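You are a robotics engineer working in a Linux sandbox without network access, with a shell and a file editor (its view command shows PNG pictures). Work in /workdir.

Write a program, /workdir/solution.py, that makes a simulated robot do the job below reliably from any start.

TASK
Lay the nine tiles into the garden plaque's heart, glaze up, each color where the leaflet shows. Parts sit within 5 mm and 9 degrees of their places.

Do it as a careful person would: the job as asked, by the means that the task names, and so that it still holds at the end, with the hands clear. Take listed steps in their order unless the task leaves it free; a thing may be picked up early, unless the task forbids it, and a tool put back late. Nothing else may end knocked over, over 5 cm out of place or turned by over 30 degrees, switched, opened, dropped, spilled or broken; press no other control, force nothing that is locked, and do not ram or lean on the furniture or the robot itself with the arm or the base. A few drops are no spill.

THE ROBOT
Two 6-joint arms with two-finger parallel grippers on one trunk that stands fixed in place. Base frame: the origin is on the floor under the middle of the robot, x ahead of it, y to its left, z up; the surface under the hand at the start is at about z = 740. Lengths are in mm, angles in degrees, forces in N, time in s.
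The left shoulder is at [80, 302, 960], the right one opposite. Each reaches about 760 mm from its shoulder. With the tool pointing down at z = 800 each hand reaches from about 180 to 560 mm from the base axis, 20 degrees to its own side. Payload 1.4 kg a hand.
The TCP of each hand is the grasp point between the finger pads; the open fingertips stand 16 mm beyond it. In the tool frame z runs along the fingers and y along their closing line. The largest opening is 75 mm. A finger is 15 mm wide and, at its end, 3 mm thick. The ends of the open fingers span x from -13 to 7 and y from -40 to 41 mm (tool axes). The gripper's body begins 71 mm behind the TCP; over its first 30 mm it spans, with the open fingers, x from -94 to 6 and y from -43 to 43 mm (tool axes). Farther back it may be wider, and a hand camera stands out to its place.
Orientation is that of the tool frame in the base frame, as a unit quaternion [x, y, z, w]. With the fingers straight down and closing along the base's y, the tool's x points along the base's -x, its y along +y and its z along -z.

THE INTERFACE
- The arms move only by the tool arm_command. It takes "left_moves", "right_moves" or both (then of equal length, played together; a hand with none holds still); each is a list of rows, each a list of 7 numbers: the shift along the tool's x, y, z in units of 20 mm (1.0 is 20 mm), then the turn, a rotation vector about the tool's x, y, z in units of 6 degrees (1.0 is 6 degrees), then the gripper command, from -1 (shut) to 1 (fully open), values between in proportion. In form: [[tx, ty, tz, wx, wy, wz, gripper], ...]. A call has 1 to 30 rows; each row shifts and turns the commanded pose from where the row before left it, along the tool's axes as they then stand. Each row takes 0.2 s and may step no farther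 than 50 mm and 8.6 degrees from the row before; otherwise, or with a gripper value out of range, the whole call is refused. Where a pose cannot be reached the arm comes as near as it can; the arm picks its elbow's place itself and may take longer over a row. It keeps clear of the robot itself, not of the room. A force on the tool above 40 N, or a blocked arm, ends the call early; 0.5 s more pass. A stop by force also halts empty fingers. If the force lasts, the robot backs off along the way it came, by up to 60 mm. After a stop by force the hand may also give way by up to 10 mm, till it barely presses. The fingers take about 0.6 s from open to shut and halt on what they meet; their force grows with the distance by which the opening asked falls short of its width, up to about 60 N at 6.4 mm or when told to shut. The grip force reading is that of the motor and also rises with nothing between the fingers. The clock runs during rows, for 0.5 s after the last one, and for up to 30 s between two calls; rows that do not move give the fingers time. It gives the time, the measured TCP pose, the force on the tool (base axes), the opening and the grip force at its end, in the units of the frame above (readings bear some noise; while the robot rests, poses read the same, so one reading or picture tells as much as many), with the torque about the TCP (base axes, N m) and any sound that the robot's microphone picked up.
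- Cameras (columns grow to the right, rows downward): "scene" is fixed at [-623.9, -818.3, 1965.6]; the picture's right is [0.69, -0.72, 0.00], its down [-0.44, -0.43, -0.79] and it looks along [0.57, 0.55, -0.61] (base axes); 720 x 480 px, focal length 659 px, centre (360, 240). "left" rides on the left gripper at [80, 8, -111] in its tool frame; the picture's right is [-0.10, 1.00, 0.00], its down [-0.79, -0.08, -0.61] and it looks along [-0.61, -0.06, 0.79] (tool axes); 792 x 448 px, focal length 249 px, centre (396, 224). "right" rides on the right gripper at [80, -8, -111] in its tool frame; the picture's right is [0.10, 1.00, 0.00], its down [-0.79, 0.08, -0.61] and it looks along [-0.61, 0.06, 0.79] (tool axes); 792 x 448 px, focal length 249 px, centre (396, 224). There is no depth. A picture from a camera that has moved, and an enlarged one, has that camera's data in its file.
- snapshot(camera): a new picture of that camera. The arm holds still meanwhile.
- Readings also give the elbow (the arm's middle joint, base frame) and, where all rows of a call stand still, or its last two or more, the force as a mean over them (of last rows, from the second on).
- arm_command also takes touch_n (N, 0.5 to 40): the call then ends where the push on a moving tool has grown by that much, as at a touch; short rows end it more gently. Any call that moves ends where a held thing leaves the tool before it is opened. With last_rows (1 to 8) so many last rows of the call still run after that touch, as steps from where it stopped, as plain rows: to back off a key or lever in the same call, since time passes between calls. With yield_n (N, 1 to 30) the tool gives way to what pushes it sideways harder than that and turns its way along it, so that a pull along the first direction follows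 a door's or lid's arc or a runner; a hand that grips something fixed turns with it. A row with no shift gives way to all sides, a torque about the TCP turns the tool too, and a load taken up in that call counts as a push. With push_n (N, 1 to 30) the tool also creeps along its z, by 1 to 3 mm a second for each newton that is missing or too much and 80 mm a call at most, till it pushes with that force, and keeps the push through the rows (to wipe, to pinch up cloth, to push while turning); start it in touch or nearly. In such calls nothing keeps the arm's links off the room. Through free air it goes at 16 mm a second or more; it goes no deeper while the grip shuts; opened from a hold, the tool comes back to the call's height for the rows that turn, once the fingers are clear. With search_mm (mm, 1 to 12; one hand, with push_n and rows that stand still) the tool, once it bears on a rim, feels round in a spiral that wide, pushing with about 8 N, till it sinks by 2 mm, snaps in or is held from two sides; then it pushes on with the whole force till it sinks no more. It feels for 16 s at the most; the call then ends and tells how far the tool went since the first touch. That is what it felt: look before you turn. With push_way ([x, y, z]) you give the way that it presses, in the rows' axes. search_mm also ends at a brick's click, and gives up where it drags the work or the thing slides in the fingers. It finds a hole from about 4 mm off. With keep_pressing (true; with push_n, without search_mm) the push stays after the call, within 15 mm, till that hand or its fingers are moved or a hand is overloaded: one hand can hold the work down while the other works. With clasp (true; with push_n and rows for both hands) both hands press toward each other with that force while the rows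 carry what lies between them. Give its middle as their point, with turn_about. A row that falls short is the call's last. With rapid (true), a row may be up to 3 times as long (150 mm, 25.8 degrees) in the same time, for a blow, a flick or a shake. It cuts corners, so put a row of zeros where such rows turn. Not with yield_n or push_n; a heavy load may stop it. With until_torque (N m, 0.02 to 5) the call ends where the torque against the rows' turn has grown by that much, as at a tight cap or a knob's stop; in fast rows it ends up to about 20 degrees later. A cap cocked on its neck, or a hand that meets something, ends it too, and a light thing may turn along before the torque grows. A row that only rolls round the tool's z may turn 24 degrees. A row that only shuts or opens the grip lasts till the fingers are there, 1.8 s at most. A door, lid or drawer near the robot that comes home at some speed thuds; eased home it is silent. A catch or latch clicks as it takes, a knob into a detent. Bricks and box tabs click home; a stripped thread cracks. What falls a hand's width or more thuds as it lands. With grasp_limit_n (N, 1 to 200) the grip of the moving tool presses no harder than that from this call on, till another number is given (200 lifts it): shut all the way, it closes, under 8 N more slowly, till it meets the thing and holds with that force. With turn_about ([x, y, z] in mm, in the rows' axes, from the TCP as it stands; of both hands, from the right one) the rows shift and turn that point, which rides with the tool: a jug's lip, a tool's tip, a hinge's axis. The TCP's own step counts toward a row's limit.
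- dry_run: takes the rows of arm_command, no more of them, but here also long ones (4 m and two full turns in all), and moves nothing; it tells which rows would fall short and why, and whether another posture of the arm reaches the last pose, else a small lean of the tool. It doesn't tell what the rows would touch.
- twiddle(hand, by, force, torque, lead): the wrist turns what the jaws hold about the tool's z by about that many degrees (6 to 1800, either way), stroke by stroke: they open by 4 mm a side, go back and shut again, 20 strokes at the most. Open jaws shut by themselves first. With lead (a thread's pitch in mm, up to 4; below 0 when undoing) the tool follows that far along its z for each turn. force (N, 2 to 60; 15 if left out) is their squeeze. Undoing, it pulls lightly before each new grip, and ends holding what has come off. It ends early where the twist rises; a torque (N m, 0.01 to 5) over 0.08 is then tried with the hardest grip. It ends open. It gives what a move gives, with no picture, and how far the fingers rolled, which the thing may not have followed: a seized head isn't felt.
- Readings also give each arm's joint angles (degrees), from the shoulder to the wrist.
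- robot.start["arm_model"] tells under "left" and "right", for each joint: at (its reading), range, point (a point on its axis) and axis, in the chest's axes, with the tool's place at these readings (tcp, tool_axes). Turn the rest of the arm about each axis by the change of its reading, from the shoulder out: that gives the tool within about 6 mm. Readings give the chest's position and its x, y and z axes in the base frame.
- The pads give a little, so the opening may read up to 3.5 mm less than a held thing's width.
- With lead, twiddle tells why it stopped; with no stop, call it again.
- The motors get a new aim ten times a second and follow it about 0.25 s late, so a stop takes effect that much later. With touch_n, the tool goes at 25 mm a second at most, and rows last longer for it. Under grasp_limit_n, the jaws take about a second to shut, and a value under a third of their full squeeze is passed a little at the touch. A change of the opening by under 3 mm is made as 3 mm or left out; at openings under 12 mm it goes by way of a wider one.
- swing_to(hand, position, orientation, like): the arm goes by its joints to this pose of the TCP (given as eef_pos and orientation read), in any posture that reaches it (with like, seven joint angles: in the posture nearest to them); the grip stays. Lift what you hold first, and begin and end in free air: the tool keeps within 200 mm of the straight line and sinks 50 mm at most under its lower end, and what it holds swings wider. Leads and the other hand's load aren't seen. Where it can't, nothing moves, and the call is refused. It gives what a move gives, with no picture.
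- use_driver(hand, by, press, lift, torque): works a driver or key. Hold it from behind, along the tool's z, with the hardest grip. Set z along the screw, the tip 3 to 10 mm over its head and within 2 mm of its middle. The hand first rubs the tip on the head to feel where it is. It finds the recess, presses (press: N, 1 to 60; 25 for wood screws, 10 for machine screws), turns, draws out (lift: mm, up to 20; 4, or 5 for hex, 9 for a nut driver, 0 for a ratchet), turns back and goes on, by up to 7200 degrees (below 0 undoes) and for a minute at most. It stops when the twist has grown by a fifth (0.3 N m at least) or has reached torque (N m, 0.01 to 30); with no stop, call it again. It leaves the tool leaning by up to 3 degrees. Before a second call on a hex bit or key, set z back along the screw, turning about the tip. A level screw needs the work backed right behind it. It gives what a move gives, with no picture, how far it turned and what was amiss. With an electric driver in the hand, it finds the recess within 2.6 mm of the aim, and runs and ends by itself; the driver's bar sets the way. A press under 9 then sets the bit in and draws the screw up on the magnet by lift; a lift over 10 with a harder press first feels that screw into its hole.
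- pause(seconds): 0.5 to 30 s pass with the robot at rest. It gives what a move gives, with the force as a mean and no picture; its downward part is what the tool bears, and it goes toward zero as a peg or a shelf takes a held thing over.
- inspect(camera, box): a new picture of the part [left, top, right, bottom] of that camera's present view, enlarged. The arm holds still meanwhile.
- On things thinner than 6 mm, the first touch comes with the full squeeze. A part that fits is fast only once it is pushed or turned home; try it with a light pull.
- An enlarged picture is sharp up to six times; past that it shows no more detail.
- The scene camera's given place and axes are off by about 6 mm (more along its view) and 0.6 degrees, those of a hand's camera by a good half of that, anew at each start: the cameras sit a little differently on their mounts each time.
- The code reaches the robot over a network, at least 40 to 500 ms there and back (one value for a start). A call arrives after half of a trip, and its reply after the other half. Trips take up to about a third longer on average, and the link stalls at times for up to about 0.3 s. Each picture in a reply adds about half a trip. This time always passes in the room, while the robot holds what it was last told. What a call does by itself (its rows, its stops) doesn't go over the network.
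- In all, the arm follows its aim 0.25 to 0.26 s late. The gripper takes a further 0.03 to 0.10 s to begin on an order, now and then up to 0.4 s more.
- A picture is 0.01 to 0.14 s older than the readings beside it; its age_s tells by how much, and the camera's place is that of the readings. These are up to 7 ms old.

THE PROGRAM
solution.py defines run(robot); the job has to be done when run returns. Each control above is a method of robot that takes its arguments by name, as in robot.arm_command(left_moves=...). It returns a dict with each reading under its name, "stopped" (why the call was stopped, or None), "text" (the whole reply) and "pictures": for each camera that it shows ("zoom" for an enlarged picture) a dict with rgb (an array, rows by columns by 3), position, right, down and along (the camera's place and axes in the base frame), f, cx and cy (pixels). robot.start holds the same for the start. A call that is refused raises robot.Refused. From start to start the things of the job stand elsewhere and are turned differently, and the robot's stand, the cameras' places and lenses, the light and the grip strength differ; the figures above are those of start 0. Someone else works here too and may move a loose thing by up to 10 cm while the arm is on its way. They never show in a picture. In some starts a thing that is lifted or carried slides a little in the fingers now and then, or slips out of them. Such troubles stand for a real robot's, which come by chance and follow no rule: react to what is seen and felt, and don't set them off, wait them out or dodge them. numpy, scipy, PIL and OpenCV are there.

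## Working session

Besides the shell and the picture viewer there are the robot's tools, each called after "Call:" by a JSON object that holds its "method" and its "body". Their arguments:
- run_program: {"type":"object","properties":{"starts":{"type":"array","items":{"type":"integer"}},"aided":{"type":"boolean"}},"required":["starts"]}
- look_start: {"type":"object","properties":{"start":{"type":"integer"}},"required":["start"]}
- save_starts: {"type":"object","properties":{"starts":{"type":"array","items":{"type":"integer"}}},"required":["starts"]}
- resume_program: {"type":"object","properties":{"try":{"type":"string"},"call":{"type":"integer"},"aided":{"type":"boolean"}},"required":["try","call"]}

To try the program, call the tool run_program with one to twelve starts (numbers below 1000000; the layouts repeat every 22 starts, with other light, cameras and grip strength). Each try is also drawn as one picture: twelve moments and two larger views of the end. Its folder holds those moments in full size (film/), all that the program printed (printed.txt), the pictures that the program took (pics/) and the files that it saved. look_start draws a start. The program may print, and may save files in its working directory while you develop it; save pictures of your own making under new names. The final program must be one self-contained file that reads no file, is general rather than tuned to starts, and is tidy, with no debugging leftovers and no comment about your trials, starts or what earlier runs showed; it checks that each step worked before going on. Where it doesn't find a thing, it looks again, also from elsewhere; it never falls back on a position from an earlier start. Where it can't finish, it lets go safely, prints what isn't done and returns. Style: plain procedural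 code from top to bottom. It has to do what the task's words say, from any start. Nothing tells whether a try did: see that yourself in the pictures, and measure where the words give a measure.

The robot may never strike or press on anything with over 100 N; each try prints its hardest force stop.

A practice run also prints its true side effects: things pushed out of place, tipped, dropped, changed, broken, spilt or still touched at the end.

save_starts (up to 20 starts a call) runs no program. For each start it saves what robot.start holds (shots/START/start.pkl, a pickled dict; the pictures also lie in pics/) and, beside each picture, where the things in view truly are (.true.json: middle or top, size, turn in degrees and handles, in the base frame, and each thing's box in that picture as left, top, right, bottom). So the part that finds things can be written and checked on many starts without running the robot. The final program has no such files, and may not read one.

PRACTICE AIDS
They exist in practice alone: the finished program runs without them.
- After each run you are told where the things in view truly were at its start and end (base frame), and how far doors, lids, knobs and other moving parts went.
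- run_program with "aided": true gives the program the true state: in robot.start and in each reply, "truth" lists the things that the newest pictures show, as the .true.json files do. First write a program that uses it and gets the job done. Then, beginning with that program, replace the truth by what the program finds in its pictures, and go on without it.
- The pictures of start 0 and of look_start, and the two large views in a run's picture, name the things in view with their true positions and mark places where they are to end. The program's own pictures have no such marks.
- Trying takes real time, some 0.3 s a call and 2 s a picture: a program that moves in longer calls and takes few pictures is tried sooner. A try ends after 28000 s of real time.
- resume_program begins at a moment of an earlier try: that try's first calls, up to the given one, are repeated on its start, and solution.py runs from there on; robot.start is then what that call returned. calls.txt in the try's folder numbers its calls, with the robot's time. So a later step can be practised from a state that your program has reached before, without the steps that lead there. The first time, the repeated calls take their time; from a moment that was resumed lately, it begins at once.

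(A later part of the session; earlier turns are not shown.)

```bash
cd /workdir; cat src/e_learn.py src/f_survey.py
```

```text
# ---------------------------------------------------------------- learning the arms

LOOSE = np.array([15, 15, 15, 3, 3, 3])
CALIBRATED = np.array([2.5, 2.5, 2.5, 0.4, 0.4, 0.4])


def look(cell, arm, around=None):
    """A view from the hand's camera; with points given, enlarged around them."""
    if around is None:
        picture = cell.robot.snapshot(camera=arm.hand)["pictures"][arm.hand]
    else:
        lens = cell.robot.start["pictures"][arm.hand]
        size = np.array(lens["rgb"].shape[1::-1])
        pixels = project(make_view(lens, tool_of(arm) @ arm.mount), around)[0].clip(0, size)
        half = size * np.clip(((np.ptp(pixels, axis=0) + 24) / size).max(), 0.2, 1) / 2
        middle = ((pixels.min(0) + pixels.max(0)) / 2).clip(half, size - half)
        box = [int(round(v)) for v in (*(middle - half), *(middle + half))]
        picture = cell.robot.inspect(camera=arm.hand, box=box)["pictures"]["zoom"]
    arm.q = backward(arm.hand, stated_camera(picture) @ inverse(arm.stated_mount))
    tool = tool_of(arm)
    return make_view(picture, tool @ arm.mount, tool, arm.width)


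def viewpoint(target, distance, heading, lean):
    """A tool pose whose camera has the target clear of the fingers."""
    tool = tool_pose((0, 0, 0), heading, lean)
    return shifted(tool, target - apply(tool, np.array([80, 0, -111]) + distance * np.array([-0.26, 0, 0.966])))


def sight_fingers(cell, arm):
    """Find how the camera sits on the hand from where it sees the open fingers."""
    fingers = make_fingers(arm.width)
    tips = np.array([(6, y, z) for y in (-52, 52) for z in (-8, 24)], float)
    view = look(cell, arm, apply(tool_of(arm), tips))
    view.free[3:-3, 3:-3] = 1
    tries = []
    for depth in (-6, -3, 0, 3, 6):
        view.camera = shifted(arm.mount, depth * arm.mount[:3, 2])
        score, pixel, _ = slide(view, fingers, [fingers.pose], int(0.06 * view.f), 0.004 * view.f)[0]
        expected, distance = project(view, np.zeros((1, 3)))
        tries.append((score, shifted(view.camera, view.camera[:3, :2] @ (expected[0] - pixel) * distance[0] / view.f)))
    view.camera = max(tries, key=lambda item: item[0])[1]
    fit(view, [fingers], [np.full(6, 1e-3)], [3, 3, 3, 0.3, 0.3, 0.3], [], (6, 4, 3, 2))
    if support(view, fingers, []) < 0.75:
        return False
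    arm.mount = view.camera
    return True


def adjust(cell):
    """Fit the arms' joint offsets and the plaque's place to all sightings of the plaque."""
    arms = [arm for arm in cell.arms if arm.sightings]
    spread = np.tile([3, 3, 3, 3, 3, 3, 1.5, 1.5, 1.5], len(arms))

    def misses(x):
        cell.plaque.pose = pose((x[0], x[1], TABLE), (0, 0, x[2]))
        for arm, own in zip(arms, x[3:].reshape(-1, 9)):
            arm.zero, arm.stand = own[:6], own[6:]
        gaps = [between(tool_at(arm, q), cell.plaque.pose @ seen @ inverse(arm.mount)) / (1, 1, 1, 0.3, 0.3, 0.3)
                for arm in arms for q, seen in arm.sightings]
        return np.r_[np.ravel(gaps), x[3:] / spread]

    frame = cell.plaque.pose
    start = np.concatenate([[*frame[:2, 3], bearing(frame[:3, 0])]] + [np.r_[arm.zero, arm.stand] for arm in arms])
    return np.abs(misses(least_squares(misses, start, loss="soft_l1", f_scale=2, max_nfev=12).x)).max()


def sight_plaque(cell, arm):
    view, known = look(cell, arm), cell.plaque.pose
    cell.survey.append((arm, arm.q, view))
    if find_plaque(view, cell.plaque) < 0.8:
        cell.plaque.pose = known
        return False
    arm.sightings.append((arm.q, inverse(cell.plaque.pose) @ view.camera))
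    adjust(cell)
    return True


def calibrate(cell, arm):
    """Look at the fingers and, from several postures, at the plaque."""
    s, mounted = SIDE[arm.hand], False
    for y in (0, 150 * s, -100 * s, 350 * s):
        mounted = mounted or sight_fingers(cell, arm)
        fly(cell, arm, viewpoint(np.array([500, y, TABLE]), 350, -35 * s, 18))
        if sight_plaque(cell, arm) and mounted:
            break
    if not (mounted and arm.sightings):
        raise Setback(f"the {arm.hand} camera did not find the plaque and its own fingers")
    middle = cell.plaque.pose[:3, 3] + RIM * UP
    azimuth = bearing(middle - shoulder(arm.hand))
    for distance, turn, lean in ((400, 0, 42), (270, 55 * s, 28), (200, 0, 30), (250, -35 * s, 25), (290, 30 * s, 8)):
        fly(cell, arm, viewpoint(middle, distance, azimuth + turn, lean))
        sight_plaque(cell, arm)
    if len(arm.sightings) < 3:
        raise Setback(f"the {arm.hand} camera saw too little of the plaque")




# ---------------------------------------------------------------- finding the tiles

SURE = 0.8
SURVEY = ((450, 200, 930, 35, 8), (420, 420, 930, -15, 10), (300, 350, 950, 0, 0), (330, 60, 950, -40, 0))


def bodies_of(cell):
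    return [cell.plaque, *cell.tiles]


def survey(cell, arm):
    """Take pictures of the arm's half of the table."""
    s = SIDE[arm.hand]
    for x, y, z, heading, lean in SURVEY:
        fly(cell, arm, tool_pose((x, s * y, z), s * heading, lean))
        view = look(cell, arm)
        cell.survey.append((arm, arm.q, view))


def apparent_size(view, tile, spot):
    ray = spot - view.camera[:3, 3]
    distance = np.linalg.norm(ray)
    return 1.8 * tile.radius * view.f / distance * np.sqrt(abs(ray[2]) / distance)


def spot_tile(cell, tile, views):
    """Set the tile's pose from whichever of the views shows it best; gives how sure that is."""
    spots = [(merit * min(1, apparent_size(view, tile, spot) / 35) ** 2, spot, view)
             for view in views for merit, spot in likely_spots(view, tile, 2)]
    best = (0.0, None)
    for _, spot, view in sorted(spots, key=lambda item: -item[0])[:10]:
        camera = view.camera
        score = best_fit(view, tile, search(view, tile, spot, TABLE, 22)[:3], 20 * LEVEL, CALIBRATED, [], (5, 3, 2))
        score *= min(1, apparent_size(view, tile, spot) / 25) ** 0.5
        if score > best[0]:
            best = (score, tile.pose)
        view.camera = camera
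        if score > 0.92:
            break
    score, tile.pose = best
    return score


def spot_tiles(cell):
    for arm, q, view in cell.survey:
        view.camera = tool_at(arm, q) @ arm.mount
    return [spot_tile(cell, tile, [view for _, _, view in cell.survey]) for tile in cell.tiles]


def look_down(cell, point):
    """Bring the nearer arm's camera over the point."""
    arm = min(cell.arms, key=lambda arm: np.linalg.norm(shoulder(arm.hand) - point) - 100 * (not arm.parked))
    offset = point - shoulder(arm.hand)
    arm.grip = 1.0
    fly(cell, arm, viewpoint(point, 290, bearing(offset), np.clip((np.hypot(*offset[:2]) - 350) / 10, 12, 35)))
    return arm


def find_again(cell, tile):
    """Look for a tile about where it was last known, and then all over the table."""
    known = tile.pose
    if known is not None:
        view = look(cell, look_down(cell, np.r_[known[:2, 3], TABLE]))
        score = spot_tile(cell, tile, [view])
        log('again', tile.name, score, tile.pose is not None and between(known, tile.pose))
        if score > 0.75:
            tile.lost = False
            return
    for arm in sorted(cell.arms, key=lambda arm: arm.parked):
        cell.survey.clear()
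        survey(cell, arm)
        if spot_tile(cell, tile, [view for _, _, view in cell.survey]) > 0.75:
            tile.lost = False
            return
    tile.pose = known
    raise Setback(f"the {tile.name} tile is nowhere to be seen")
```

```bash
cd /workdir; cat src/g_plan.py src/h_watch.py
```

```text
# ---------------------------------------------------------------- planning

PAD, CORNER = np.array([2.0, 0.0, 13.0]), np.array([6.5, 0.0, 15.6])
DEPTH, DEEP, SPARE = 7.0, 10.0, 20.0
LEANS = (0, 8, 15, 21, 27, 32, 37, 42, 47, 52)
MAP_CORNER, MAP_SIZE = np.array([100, -800]), (1600, 850)


def hand_points(width):
    """Points all over the underside of the fingers, the gripper's body and the camera, in the tool frame."""
    points = [(x, s * (width / 2 + y), z) for z, back, thick in ((15.6, -4, 2.7), (11, -9, 3.5), (6, -14, 4.5),
                                                                 (-12, -31, 8), (-35, -52, 18), (-62, -92, 32))
              for x in np.linspace(back, 6.5, 5) for y in (0, thick) for s in (1, -1)]
    points += [(x, y, -72) for x in (-85, -40, 8) for y in (-54, 0, 54)]
    points += [(84 + x, y, -116 + z) for x, z in ((13, 0), (9, 9), (0, 13), (-30, -10)) for y in (-19, 0, 19)]
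    return np.array(points, float)


def paint(heights, points, height):
    outline = cv2.convexHull(np.int32((points[:, :2] - MAP_CORNER).round()[:, ::-1]))
    cv2.fillConvexPoly(heights, outline, float(height))


def relief(cell, without, margin):
    """Heights of all that stands on the table, millimetre by millimetre, with a margin round each thing."""
    heights = np.full(MAP_SIZE[::-1], TABLE, np.float32)
    paint(heights, apply(cell.plaque.pose, cell.plaque.corners), TABLE + RIM)
    heart = apply(cell.plaque.pose, at_height(cell.plaque.outline, 0))[:, :2] - MAP_CORNER
    cv2.fillPoly(heights, [np.int32(heart.round()[:, ::-1])], TABLE + FLOOR)
    for tile in cell.tiles:
        if tile is not without and tile.pose is not None:
            corners = apply(tile.pose, tile.corners)
            paint(heights, corners, corners[:, 2].max())
    disc = cv2.getStructuringElement(cv2.MORPH_ELLIPSE, (2 * margin + 1,) * 2)
    return np.maximum(cv2.dilate(heights, disc), cell.clutter)


def clearance(heights, points):
    cells = np.int32(points[:, :2] - MAP_CORNER + 0.5).clip(0, np.subtract(heights.shape, 1))
    return (points[:, 2] - heights[cells[:, 0], cells[:, 1]]).min()


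def grips_of(tile):
    """Ways to pinch the tile near its middle, by two flat sides if it can be."""
    grips = []
    for heading in np.arange(0, 360, 7.5):
        along, across = direction(heading), direction(heading + 90)
        s, t = tile.outline @ along[:2], tile.outline @ across[:2]
        sides = s[t < t.min() + 0.2], s[t > t.max() - 0.2]
        low, high = max(side.min() for side in sides), min(side.max() for side in sides)
        at = np.clip(0, low + 12, high - 12) if high - low > 24 else (low + high) / 2
        flats = sum(side.min() < at - 5 and side.max() > at + 5 for side in sides)
        if low < high + 1.5 and abs(at) < 13 and np.ptp(t) < 56:
            grips.append(Record(heading=heading, point=at * along + (t.min() + t.max()) / 2 * across,
                                width=np.ptp(t), cost=2 - flats + abs(at) / 8))
    return grips


def grip_pose(grip, lean, depth):
    """The tool in the tile's frame, with the fingers' lowest corner so deep below the glaze."""
    tool = tool_pose((0, 0, 0), grip.heading, lean)
    return shifted(tool, np.r_[(grip.point - apply(tool, PAD))[:2], THICK / 2 - depth - apply(tool, CORNER)[2]])


def strain(arm, tool):
    """How awkward the pose is for the arm; infinite where it is out of reach."""
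    spare = leeway(arm, tool)
    return np.inf if spare < 2 else max(0, 16 - spare) / 5


def holds_on(cell, tile, frame, depth, heights):
    """All ways that an arm can hold the tile when it lies in this frame, with their costs."""
    found = {}
    for grip in grips_of(tile):
        points = hand_points(grip.width + SPARE)
        for lean in LEANS:
            tool = frame @ grip_pose(grip, lean, depth)
            if heights is None or clearance(heights, apply(tool, points)) > 2:
                for arm in cell.arms:
                    cost = grip.cost + (lean / 30) ** 2 + strain(arm, tool)
                    if cost < np.inf:
                        found[arm.hand, grip.heading, lean] = Record(arm=arm, grip=grip, lean=lean, cost=cost)
    return found


def cheapest(ways, count):
    """The best of the ways, no two with the same arm and grip."""
    best = {}
    for way in sorted(ways, key=lambda way: way.cost):
        best.setdefault((way.arm.hand, way.grip.heading), way)
    return list(best.values())[:count]


def free_spots(cell, heights):
    """Spots on the table, handy for both arms, with room to put a tile down and take it again."""
    room = cv2.distanceTransform(np.uint8(heights <= TABLE), cv2.DIST_L2, 3)
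    spots = [np.array([x, y]) for x in range(300, 480, 25) for y in range(-300, 301, 25)]
    spots = sorted((spot for spot in spots if room[tuple(spot - MAP_CORNER)] > 75),
                   key=lambda spot: np.hypot(spot[0] - 380, 0.6 * spot[1]))
    chosen = []
    for spot in spots:
        if all(np.hypot(*(spot - other)) > 90 for other in chosen):
            chosen.append(spot)
    return chosen[:5]


def plan(cell, tile):
    """The next move for the tile: a way to take it, and a stop on the table if that way cannot lay it."""
    heights = relief(cell, tile, 4)
    seat = cell.plaque.pose @ tile.place
    takes = holds_on(cell, tile, tile.pose, DEPTH, heights)
    lays = holds_on(cell, tile, shifted(seat, 14 * UP), DEPTH, heights)
    if not takes or not lays:
        return None, None
    options = [(lays[same].cost + way.cost / 2, way, None) for (hand, heading, lean), way in takes.items()
               for same in [(hand, (heading + turn) % 360, lean) for turn in tile.turns] if same in lays]
    for spot in free_spots(cell, heights):
        for turn in range(0, 360, 15):
            stop = pose((*spot, TABLE + THICK / 2), (0, 0, turn))
            ends = []
            for ways in cheapest(takes.values(), 5), cheapest(lays.values(), 3):
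                tools = [stop @ grip_pose(way.grip, way.lean, DEPTH) for way in ways]
                ends.append(min(((way.cost + strain(way.arm, tool) + 20 * (
                    clearance(heights, apply(tool, hand_points(way.grip.width + SPARE))) < 2), way)
                    for way, tool in zip(ways, tools)), key=lambda end: end[0]))
            options.append((2.5 + ends[0][0] / 2 + min(ends[1][0], 30), ends[0][1], stop))
    cost, way, stop = min(options, key=lambda option: option[0], default=(np.inf, None, None))
    return (way, stop) if cost < np.inf else (None, None)


# ---------------------------------------------------------------- looking closely

FREE = np.array([1, 1, 1, 2, 2, 2])
FIXED = np.full(6, 1e-3)


def surroundings(tile, frame, margin):
    return apply(frame, prism(arc((0, 0), np.hypot(*tile.outline.T).max() + margin, 0, 315, 45), -THICK / 2, THICK / 2))


def follow_camera(arm, view):
    """Take the fitted camera's word for where the hand is."""
    arm.drift = arm.drift + (view.camera @ inverse(arm.mount) - tool_of(arm))[:3, 3]


def flattened(frame, level):
    return pose((*frame[:2, 3], level + THICK / 2), (0, 0, bearing(frame[:3, 0])))


def shifts_of(view, body, turns, reach):
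    """The body's pose, turned and slid level to where the picture suggests, best first."""
    origin = body.pose[:3, 3]
    scale = view.f / project(view, origin[None])[1][0]
    frames = [nudged(body.pose, np.r_[0, 0, 0, 0, 0, turn]) for turn in turns]
    found = slide(view, body, frames, int(min(reach * scale, 110)) + 2, max(1.5, 0.8 * scale))
    return [shifted(frame, at_level(view, pixel, origin[2]) - origin) for _, pixel, frame in found]


def on_plaque(cell, tile):
    return cdist(apply(tile.pose, tile.corners)[:, :2], cell.plaque.pose[None, :2, 3]).min() < RADIUS - 3


def watch(cell, arm, tile, reach):
    """Look closely at a tile that should lie within reach mm of its pose, and bring that up to date."""
    known = tile.pose
    if on_plaque(cell, tile):
        return examine(cell, arm, tile)
    view = look(cell, arm, surroundings(tile, known, reach))
    frames = [known] + shifts_of(view, tile, range(-8, 9, 4), reach)[:2]
    score = best_fit(view, tile, frames, 10 * LEVEL, CALIBRATED, bodies_of(cell), narrowing(view, known[:3, 3], 2.5))
    log('watch', tile.name, round(score, 2), between(known, tile.pose), 'cam', between(tool_of(arm) @ arm.mount, view.camera))
    if score < 0.65:
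        tile.pose = known
        return False
    follow_camera(arm, view)
    return True


def see_held(arm, view, reach):
    """Find how the tile sits in the fingers, if that is within reach mm of how it sat."""
    tile, tool = arm.held, view.camera @ inverse(arm.mount)
    known = tile.pose = tool @ arm.hold
    pad = apply(tool, PAD)
    frames = [known, shifted(known, -UP)] + shifts_of(view, tile, (-6, -3, 0, 3, 6), reach)[:1]
    for angles in (), (-6, 6, -14, 14):
        frames += [pose(pad, angle * tool[:3, 1]) @ pose(-pad) @ frame for angle in angles for frame in frames[::2]]
        score = best_fit(view, tile, frames, 3 * FREE, FIXED, [], narrowing(view, pad, reach / 2))
        if score > 0.85:
            break
    log('held', tile.name, round(score, 2), between(known, tile.pose), 'lvl', tile.pose[2, :2] * 57.3, 'depth %.1f' % (THICK / 2 - apply(inverse(tile.pose) @ tool, CORNER)[2]))
    if score < 0.6:
        tile.pose = known
        raise Setback(f"the {tile.name} tile is not seen in the fingers")
    arm.hold = inverse(tool) @ tile.pose


def see_plaque(cell, arm, view):
    """Find where the hand is from the plaque's edges, and then how the laid tiles lie."""
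    plaque, given, best = cell.plaque, view.camera, (0.0, view.camera)
    for reach, shift in (4, 0), (2, 0), (9, 0), (3, 3), (3, -3):
        view.camera = shifted(given, shift * given[:3, 1])
        fit(view, [plaque], [FIXED], CALIBRATED * (1 + (reach > 5)), bodies_of(cell), narrowing(view, plaque.pose[:3, 3], reach))
        best = max(best, (support(view, plaque, bodies_of(cell)), view.camera), key=lambda item: item[0])
        if best[0] > 0.8:
            break
    score, view.camera = best
    log('plaque', round(score, 2), reach, between(given, view.camera))
    if score < 0.6:
        view.camera = given
        return False
    follow_camera(arm, view)
    if arm.held:
        arm.held.pose = view.camera @ inverse(arm.mount) @ arm.hold
    for tile in cell.tiles:
        if tile.laid:
            known = tile.pose
            frames = [known] + shifts_of(view, tile, (-3, 0, 3), 5)[:1]
            if best_fit(view, tile, frames, 2 * LEVEL, FIXED, bodies_of(cell), narrowing(view, known[:3, 3], 2)) < 0.6:
                tile.pose = known
    return True


def regain_plaque(cell, arm):
    """Search a full picture for the plaque, which someone may have moved with all that lies in it."""
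    view, known = look(cell, arm), cell.plaque.pose
    given, riders = view.camera, [tile for tile in cell.tiles if tile.pose is not None and on_plaque(cell, tile)]
    if find_plaque(view, cell.plaque) < 0.6:
        cell.plaque.pose = known
        raise Setback("the plaque is not in sight")
    found = given @ inverse(view.camera) @ cell.plaque.pose
    cell.plaque.pose = pose((*found[:2, 3], TABLE), (0, 0, bearing(found[:3, 0])))
    for tile in riders:
        tile.pose = cell.plaque.pose @ inverse(known) @ tile.pose


def raised(tile):
    """How far the tile's highest corner stands above those of a tile that lies in the heart."""
    return apply(tile.pose, tile.corners)[:, 2].max() - (TABLE + FLOOR + THICK)


def examine(cell, arm, tile):
    """Look at the plaque and a tile on it: flat in the heart if the picture allows, else propped up."""
    tile.laid, bodies = False, bodies_of(cell)
    view = look(cell, arm, surroundings(tile, tile.pose, 55))
    if not see_plaque(cell, arm, view):
        regain_plaque(cell, arm)
        raise Setback("the plaque was not where it had been")
    known, windows = tile.pose, narrowing(view, tile.pose[:3, 3], 3)
    tile.pose = flattened(known, TABLE + FLOOR)
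    frames = [tile.pose] + shifts_of(view, tile, range(-9, 10, 3), 12)[:2]
    level = best_fit(view, tile, frames, 4 * LEVEL, FIXED, bodies, windows)
    flat = tile.pose
    frames = [flat, known] + [nudged(flat, np.r_[0, 0, rise, tilt * direction(angle)]) for angle in range(0, 360, 45)
                              for rise, tilt in ((3, 7), (7, 16)) if level < 0.9]
    free = best_fit(view, tile, frames, 3 * FREE, FIXED, bodies, windows)
    log('EXAMINE', tile.name, 'flat %.2f' % level, between(cell.plaque.pose @ tile.place, flat)[[0, 1, 5]], 'free %.2f raised %.1f' % (free, raised(tile)), between(cell.plaque.pose @ tile.place, tile.pose))
    if max(level, free) < 0.6:
        tile.pose = known
        return False
    if raised(tile) < 3.5 or free < level + 0.05:
        tile.pose, tile.laid = flat, True
    return True
```

```bash
cd /workdir; cat src/i_work.py dev/harness.py dev/x8.py dev/load.py
```

```text
# ---------------------------------------------------------------- taking and laying tiles

SQUEEZE = 25.0
HOVER = 30.0
CARRY = TABLE + 52.0
RELEASE = RIM + 4.0 - FLOOR


def come_down(cell, arm, goal, hold):
    """Line up a frame that rides on the tool above the goal and lower it there."""
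    trim(cell, arm, goal, hold, 1.5, np.inf)
    hoist(cell, arm, goal, hold)
    log('  down', between(tool_of(arm) @ hold, goal), arm.aim - arm.q)


def approach(cell, arm, tile, tool):
    """Take the empty hand high over a tool pose and make sure that the tile still lies as it did."""
    planned = tile.pose
    fly(cell, arm, shifted(tool, (SAFE - tool[2, 3]) * UP))
    if not watch(cell, arm, tile, 25):
        tile.lost = True
        raise Setback(f"the {tile.name} tile is not where it was seen")
    if np.abs(between(planned, tile.pose)).max() > 15:
        raise Setback(f"the {tile.name} tile has moved")


def take(cell, tile, way):
    """Pinch the tile by the top of its sides and lift it."""
    arm, grip, tip = way.arm, grip_pose(way.grip, way.lean, DEPTH), pose(CORNER)
    arm.grip = 1.0
    approach(cell, arm, tile, tile.pose @ grip)
    arm.grip = (way.grip.width + SPARE) / 37.5 - 1
    travel(cell, arm, shifted(tile.pose @ grip, HOVER * UP))
    come_down(cell, arm, tile.pose @ grip @ tip, tip)
    if way.lean < 45 and not watch(cell, arm, tile, 6):
        raise Setback(f"the {tile.name} tile is not between the fingers")
    trim(cell, arm, tile.pose @ grip @ tip, tip, 1.5, 1.2)
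    miss = between(tool_of(arm) @ tip, tile.pose @ grip @ tip)
    log('  before closing', miss)
    if np.abs(miss[:3]).max() > 2.5:
        raise Setback(f"the fingers did not come to rest around the {tile.name} tile")
    set_fingers(cell, arm, 0, grasp_limit_n=SQUEEZE)
    log('  closed', arm.width, round(way.grip.width, 1), DEV.reply[arm.hand + '_grasp_force'], between(tool_of(arm) @ tip, tile.pose @ grip @ tip))
    if not -5 < arm.width - way.grip.width < 3:
        raise Setback(f"the fingers did not close on the {tile.name} tile")
    arm.held, arm.hold, tile.laid = tile, inverse(tool_of(arm)) @ tile.pose, False
    arm.hold[1, 3] -= apply(arm.hold, way.grip.point)[1]
    rise(cell, arm, tool_of(arm)[2, 3] + CARRY - apply(tile.pose, tile.corners)[:, 2].min())
    log('  lifted', (tool_of(arm) @ arm.hold)[2, 3] - 7.5, arm.aim - arm.q)


def let_go(cell, arm):
    """Open the fingers a little and draw them straight up."""
    set_fingers(cell, arm, arm.width + 14)
    arm.held = None
    rise(cell, arm, SAFE)


def set_down(cell, arm, stop):
    """Put the held tile down on the table."""
    tile = arm.held
    travel(cell, arm, shifted(stop, (CARRY - TABLE) * UP) @ inverse(arm.hold))
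    see_held(arm, look(cell, arm, surroundings(tile, tool_of(arm) @ arm.hold, 10)), 6)
    hoist(cell, arm, shifted(stop, -3 * UP), arm.hold)
    log('  set down', between(tool_of(arm) @ arm.hold, stop))
    tile.pose = flattened(tool_of(arm) @ arm.hold, TABLE)
    let_go(cell, arm)


def gaps(points, outline):
    """Distances of the points from a polygon, below zero inside it."""
    outline = np.float32(outline[:, :2])
    return -np.array([cv2.pointPolygonTest(outline, (float(x), float(y)), True) for x, y in points[:, :2]])


def seats(cell, tile):
    """Two poses over the tile's place: clear of the laid tiles to come down, and clear of the rim to let go."""
    back = inverse(cell.plaque.pose)
    laid = [apply(back @ other.pose, at_height(other.outline, 0)) for other in cell.tiles if other.laid]
    edge = apply(tile.place, at_height(np.vstack([tile.outline + t * (np.roll(tile.outline, -1, 0) - tile.outline)
                                                  for t in np.arange(0, 1, 1 / (1 + 60 // len(tile.outline)))]), 0))

    def room(shift):
        points = edge + np.r_[shift, 0]
        return (-gaps(points, cell.plaque.outline),
                min([9] + [min(gaps(points, other).min(), gaps(other, points).min()) for other in laid]))

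    def coming_down(shift):
        return max(0, 4.0 - room(shift)[1]) ** 2 + 0.03 * shift @ shift

    def letting_go(shift):
        wall, tiles = room(shift)
        return max(0, 2.5 - wall.min()) ** 2 + 0.2 * max(0, 1.2 - tiles) ** 2 + 0.02 * shift @ shift

    start = dict(initial_simplex=[(0, 0), (1, 0), (0, 1)], xatol=0.05)
    shifts = [minimize(cost, np.zeros(2), method="Nelder-Mead", options=start).x for cost in (coming_down, letting_go)]
    log('  entry', shifts[0], 'seat', shifts[1])
    return [cell.plaque.pose @ shifted(tile.place, np.r_[shift, RELEASE]) for shift in shifts]


def hover_over_place(cell, arm):
    """Carry the held tile over its place, level, and see how it and the plaque lie."""
    tile = arm.held
    for _ in range(3):
        above = shifted(cell.plaque.pose @ tile.place, (RELEASE + HOVER + 5) * UP)
        arm.hold = min((arm.hold @ pose(turn=(0, 0, turn)) for turn in tile.turns),
                       key=lambda hold: strain(arm, above @ inverse(hold)))
        travel(cell, arm, above @ inverse(arm.hold))
        view = look(cell, arm, surroundings(tile, shifted(above, -20 * UP), 60))
        see_held(arm, view, 6)
        if not see_plaque(cell, arm, view):
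            regain_plaque(cell, arm)
        elif np.abs(between(tile.pose, above)[3:]).max() < 3:
            return
    raise Setback(f"the {tile.name} tile does not come level over its place")


def lay(cell, arm):
    """Lower the held tile beside its neighbours, line it up over its place and let go."""
    tile = arm.held
    arm.drift = np.zeros(3)
    hover_over_place(cell, arm)
    entry, seat = seats(cell, tile)
    come_down(cell, arm, entry, arm.hold)
    trim(cell, arm, entry, arm.hold, 2.5, 1.5)
    for _ in range(7):
        view = look(cell, arm, surroundings(tile, tool_of(arm) @ arm.hold, 45))
        see_held(arm, view, 3)
        if not see_plaque(cell, arm, view):
            break
        miss = between(tile.pose, seat)
        log('  miss', miss, arm.aim - arm.q)
        if np.hypot(*miss[:2]) < 0.9 and abs(miss[5]) < 1.2 and miss[2] > -3.5:
            tile.pose = shifted(seat, -RELEASE * UP)
            let_go(cell, arm)
            return
        if miss[2] < -3:
            trim(cell, arm, entry, arm.hold, 1.5, 1.5)
        trim(cell, arm, seat, arm.hold, 0.7, 1.5)
    raise Setback(f"the {tile.name} tile did not come to rest over its place")


# ---------------------------------------------------------------- sliding tiles

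def fingertip_ways(cell, start, end, heights, headings, leans):
    """Ways for the shut fingers' lowest corner to go from one point to another, with their costs."""
    points = hand_points(0)
    for arm in cell.arms:
        for heading in headings(arm):
            for lean in leans:
                attitude = tool_pose((0, 0, 0), heading, lean) @ pose(-CORNER)
                tools = [shifted(attitude, point) for point in np.linspace(start, end, 6)]
                cost = (lean / 30) ** 2 + strain(arm, tools[0]) + strain(arm, tools[-1])
                if cost < np.inf and min(clearance(heights, apply(tool, points)) for tool in tools) > 2:
                    yield Record(arm=arm, cost=cost, start=tools[0], end=tools[-1])


def draw_near(cell, tile):
    """Slide a tile that no grip reaches toward the robot, with a fingertip on its glaze."""
    heights, ways = relief(cell, tile, 6), []
    middle = apply(tile.pose, THICK / 2 * UP)
    nearest = min(cell.arms, key=lambda arm: np.linalg.norm(shoulder(arm.hand) - middle))
    inward = bearing(shoulder(nearest.hand) - middle)
    for turn in range(-60, 61, 15):
        for length in (40, 70, 100, 130):
            step = length * direction(inward + turn)
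            swept = np.vstack([surroundings(tile, shifted(tile.pose, t * step), 2) for t in np.linspace(0.3, 1, 8)])
            if clearance(heights, swept + UP) > 0:
                touch = middle + 0.35 * tile.radius * direction(inward + turn)
                for way in fingertip_ways(cell, touch, touch + step, heights,
                                          lambda arm: [inward + 180] * (arm is nearest), range(20, 57, 4)):
                    ways.append((way.cost - length * np.cos(np.radians(turn)) / 20, way, step))
    if not ways:
        raise Setback(f"the {tile.name} tile is out of reach")
    _, way, step = min(ways, key=lambda item: item[0])
    arm, planned = way.arm, tile.pose
    arm.grip = 1.0
    approach(cell, arm, tile, way.start)
    start, end = (shifted(tool, (tile.pose - planned)[:3, 3]) for tool in (way.start, way.end))
    arm.grip = -1.0
    travel(cell, arm, shifted(start, HOVER * UP))
    trim(cell, arm, start @ pose(CORNER), pose(CORNER), 2, np.inf)
    hoist(cell, arm, shifted(start, -PRESS * UP))
    log('  pressed', between(tool_of(arm), start), arm.aim - arm.q, DEV.reply[arm.hand + '_ft_force'])
    before = tool_of(arm)
    aims = [joints_at(arm, shifted(start, t * (end - start)[:3, 3] - PRESS * UP)) for t in eased(16)]
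    send(cell, arm, [within_limits(aim) for aim in aims])
    log('  dragged', between(before, tool_of(arm)), step, arm.aim - arm.q, DEV.reply[arm.hand + '_ft_force'])
    tile.pose = shifted(tile.pose, (apply(tool_of(arm), CORNER) - apply(before, CORNER)) * (1, 1, 0))
    rise(cell, arm, SAFE)
    tile.lost = True


PRESS = 25.0


# ==== dev harness
import pickle, time, traceback, copy
np.set_printoptions(precision=2, suppress=True, linewidth=200)
DEV = Record(looks=[], file=open('log.txt', 'w'), t=0.0, truth=None, reply=None, calls=0, moves=[], marks={})
def log(*a):
    print('%6.1f' % DEV.t, *a, file=DEV.file, flush=True)
class Spy:
    def __init__(self, robot):
        self.r, self.start, self.Refused = robot, robot.start, robot.Refused
    def __getattr__(self, name):
        def call(**kw):
            reply = getattr(self.r, name)(**kw)
            DEV.calls += 1
            DEV.t = reply.get('time_s', DEV.t)
            if reply.get('truth') is not None: DEV.truth = reply['truth']
            if name == 'arm_command':
                DEV.reply = reply
                extra = [l for l in reply['text'].split('\n') if not l.startswith(('left_', 'right_', 'chest', 'time_s')) and 'joints allow' not in l]
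                if reply['stopped'] or extra: log('TEXT', reply['stopped'], extra)
            return reply
        return call
_look, _send = look, send
def send(cell, arm, aims, **kw):
    q, aim = arm.q, arm.aim
    _send(cell, arm, aims, **kw)
    DEV.moves.append(dict(t=DEV.t, call=DEV.calls, hand=arm.hand, q0=q, aim0=aim, q=arm.q, aim=arm.aim, n=len(aims), width=arm.width, force=DEV.reply[arm.hand + '_ft_force'], by=traceback.extract_stack()[-2].name + '/' + traceback.extract_stack()[-3].name))
def look(cell, arm, around=None):
    view = _look(cell, arm, around)
    DEV.looks.append(dict(t=DEV.t, call=DEV.calls, hand=arm.hand, q=arm.q.copy(), width=arm.width, f=view.f, centre=view.centre, camera=view.camera,
        mount=arm.mount, png=cv2.imencode('.jpg', view.image.astype(np.uint8)[..., ::-1], [cv2.IMWRITE_JPEG_QUALITY, 98, cv2.IMWRITE_JPEG_SAMPLING_FACTOR, cv2.IMWRITE_JPEG_SAMPLING_FACTOR_444])[1], jpg=True, truth=DEV.truth, view=view,
        poses={b.name: b.pose for b in [cell.plaque, *cell.tiles]}, laid=[t.name for t in cell.tiles if t.laid], held=arm.held and arm.held.name, hold=arm.hold))
    if len(DEV.looks) > 1 and 'view' in DEV.looks[-2]:
        DEV.looks[-2].update(fitted=DEV.looks[-2].pop('view').camera)
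    log('look', len(DEV.looks) - 1, arm.hand, 'f=%d' % view.f, 'call', DEV.calls)
    return view
def dump(cell):
    if DEV.looks and 'view' in DEV.looks[-1]: DEV.looks[-1].update(fitted=DEV.looks[-1].pop('view').camera)
    pickle.dump(dict(looks=DEV.looks, moves=DEV.moves, marks=DEV.marks, arms=[vars(a) for a in cell.arms], poses={b.name: b.pose for b in [cell.plaque, *cell.tiles]}), open('log.pkl', 'wb'))
def mark(cell, name):
    DEV.marks[DEV.calls] = copy.deepcopy(dict(arms=cell.arms, plaque=cell.plaque, tiles=cell.tiles, lenses={h: {k: v for k, v in p.items()} for h, p in cell.robot.start['pictures'].items()} if not DEV.marks else None))
    log('MARK', name, 'call', DEV.calls, 'cpu %.0f' % time.process_time())
def new_cell(robot):
    robot = Spy(robot)
    clutter = np.full(MAP_SIZE[::-1], TABLE, np.float32); clutter[:70] = 1000
    return Record(robot=robot, arms=[make_arm(robot, h) for h in SIDE], plaque=make_plaque(), tiles=[make_tile(n) for n in PATTERN], survey=[], clutter=clutter)
def resumed(robot, run, call):
    marks = pickle.load(open('/workdir/runs/%s/log.pkl' % run, 'rb'))['marks']
    robot = Spy(robot); robot.start = dict(pictures=marks[min(marks)]['lenses']); DEV.calls = call
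    clutter = np.full(MAP_SIZE[::-1], TABLE, np.float32); clutter[:70] = 1000
    m = marks[call]
    return Record(robot=robot, arms=m['arms'], plaque=m['plaque'], tiles=m['tiles'], survey=[], clutter=clutter)
def run(robot):
    cell = new_cell(robot)
    try:
        for arm in cell.arms:
            calibrate(cell, arm); survey(cell, arm)
            log('cal', arm.hand, len(arm.sightings), 'worst', adjust(cell), arm.zero, arm.stand, cell.plaque.pose[:3, 3], bearing(cell.plaque.pose[:3, 0]))
        log('spotted', np.array(spot_tiles(cell)))
        for tile in cell.tiles:
            for attempt in range(5):
                mark(cell, tile.name)
                try:
                    if tile.lost or tile.pose is None: find_again(cell, tile)
                    way, stop = plan(cell, tile)
                    if way is None: log('NO WAY', tile.name); draw_near(cell, tile); continue
                    log('PLAN', tile.name, way.arm.hand, way.grip.heading, way.lean, 'stop' if stop is not None else 'direct')
                    take(cell, tile, way)
                    if stop is not None: set_down(cell, way.arm, stop); continue
                    lay(cell, way.arm); examine(cell, way.arm, tile)
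                    break
                except Setback as e:
                    log('SETBACK', e)
                    for arm in cell.arms:
                        if arm.held: let_go(cell, arm)
            dump(cell)
    except Exception:
        log(traceback.format_exc()); print('EXC')
    dump(cell)
import glob,pickle,json,time,sys,os
for _f in sorted(glob.glob('/workdir/src/[a-w]_*.py')): exec(compile(open(_f).read(),_f,'exec'),globals())
np.set_printoptions(precision=2,suppress=True,linewidth=190)
def camera_of(p):
    out = np.eye(4)
    out[:3] = np.c_[p["right"], p["down"], p["along"], p["position"]]
    out[:3, :3] = Rotation.from_matrix(out[:3, :3]).as_matrix()
    return out
def draw(view, bodies, name=None, scale=2, others=None):
    im = cv2.resize(view.image.astype(np.uint8), None, fx=scale, fy=scale, interpolation=cv2.INTER_CUBIC)
    bodies=[b for b in bodies if b.pose is not None]
    for body in bodies:
        rows = visible_edges(view, body, [b for b in (others or bodies) if b.name!='fingers'])
        if not len(rows): continue
        _, pixels, normal, _ = edge_geometry(view, body.pose, rows)
        offset, weight = find_edges(view, pixels, normal, 3)
        for u, o, w in zip(pixels, offset, weight):
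            cv2.circle(im, tuple(((u + .5) * scale).astype(int)), 1, (0, 255, 0) if abs(o) < 1.2 and w > .3 else (255, 0, 0), -1)
    if name: save(im,name)
    return im
def save(im,name): cv2.imwrite('/workdir/tmp/' + name + '.png', np.ascontiguousarray(im[..., ::-1]))
def sheet(ims,cols,name):
    ims=list(ims);ims+=[ims[0]*0]*(-len(ims)%cols)
    save(np.vstack([np.hstack(ims[i:i+cols]) for i in range(0,len(ims),cols)]),name)
def truth(s):
    T={}
    for c in('scene','left','right'):
        for t in json.load(open(f'/workdir/shots/{s%22}/pics/000_{c}.true.json'))['things']: T[t['name'].split()[0] if 'tile' in t['name'] else t['name']]=t
    return T
def load_run(d):
    R=pickle.load(open(glob.glob(f'/workdir/runs/{d}/log.pkl')[0],'rb'));R['arms']={a['hand']:Record(**a) for a in R['arms']};return R
def view_of(R,i,final=True):
    e=R['looks'][i];arm=R['arms'][e['hand']]
    cam=tool_at(arm,e['q'])@arm.mount if final else e['camera']
    return make_view(dict(rgb=cv2.imdecode(e['png'],1)[...,::-1] if e.get('jpg') else cv2.imdecode(e['png'],1),f=e['f'],cx=e['centre'][0]+.5,cy=e['centre'][1]+.5),cam,cam@inverse(arm.mount if final else e['mount']),e['width'])

def log(*a): print(*a)
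def scene_at(R,i,after=True):
    """view, plaque, tiles as fitted after look i"""
    v=view_of(R,i,False);e=R['looks'][i]
    if after: v.camera=e['fitted']
    P=(R['looks'][i+1]['poses'] if i+1<len(R['looks']) else R['poses']) if after else e['poses']
    B=[make_plaque()]+[make_tile(n) for n in PATTERN]
    for b in B: b.pose=P[b.name]; b.laid=b.name in e['laid']
    if e['held'] and after:
        n=R['looks'][min(i+1,len(R['looks'])-1)]
        for b in B:
            if b.name==e['held']: b.pose=v.camera@inverse(e['mount'])@(n['hold'] if n['hand']==e['hand'] else e['hold'])
    return v,B
def show(run,ids,cols=2,marks=True):
    R=load_run(run);ims=[]
    for i in ids:
        v,B=scene_at(R,i);im=draw(v,B if marks else [],scale=1)
        im=np.ascontiguousarray(cv2.resize(im,(792,448))[::-1,::-1]);cv2.putText(im,str(i),(5,25),0,.8,(255,255,0),2);ims.append(im)
    sheet(ims,cols,'a')
def moves(run,t0,t1):
    R=load_run(run)
    for m in R['moves']:
        if t0<=m['t']<=t1:
            a=R['arms'][m['hand']];a.drift=np.zeros(3)
            print('%.1f %-18s n%2d'%(m['t'],m['by'][:18],m['n']),'z %.1f aimz %.1f'%(tool_at(a,m['q'])[2,3],tool_at(a,m['aim'])[2,3]),'dq',m['q']-m['q0'],'lead',m['aim']-m['q'],'F',np.array(m['force']))
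    print(m['q'])
```

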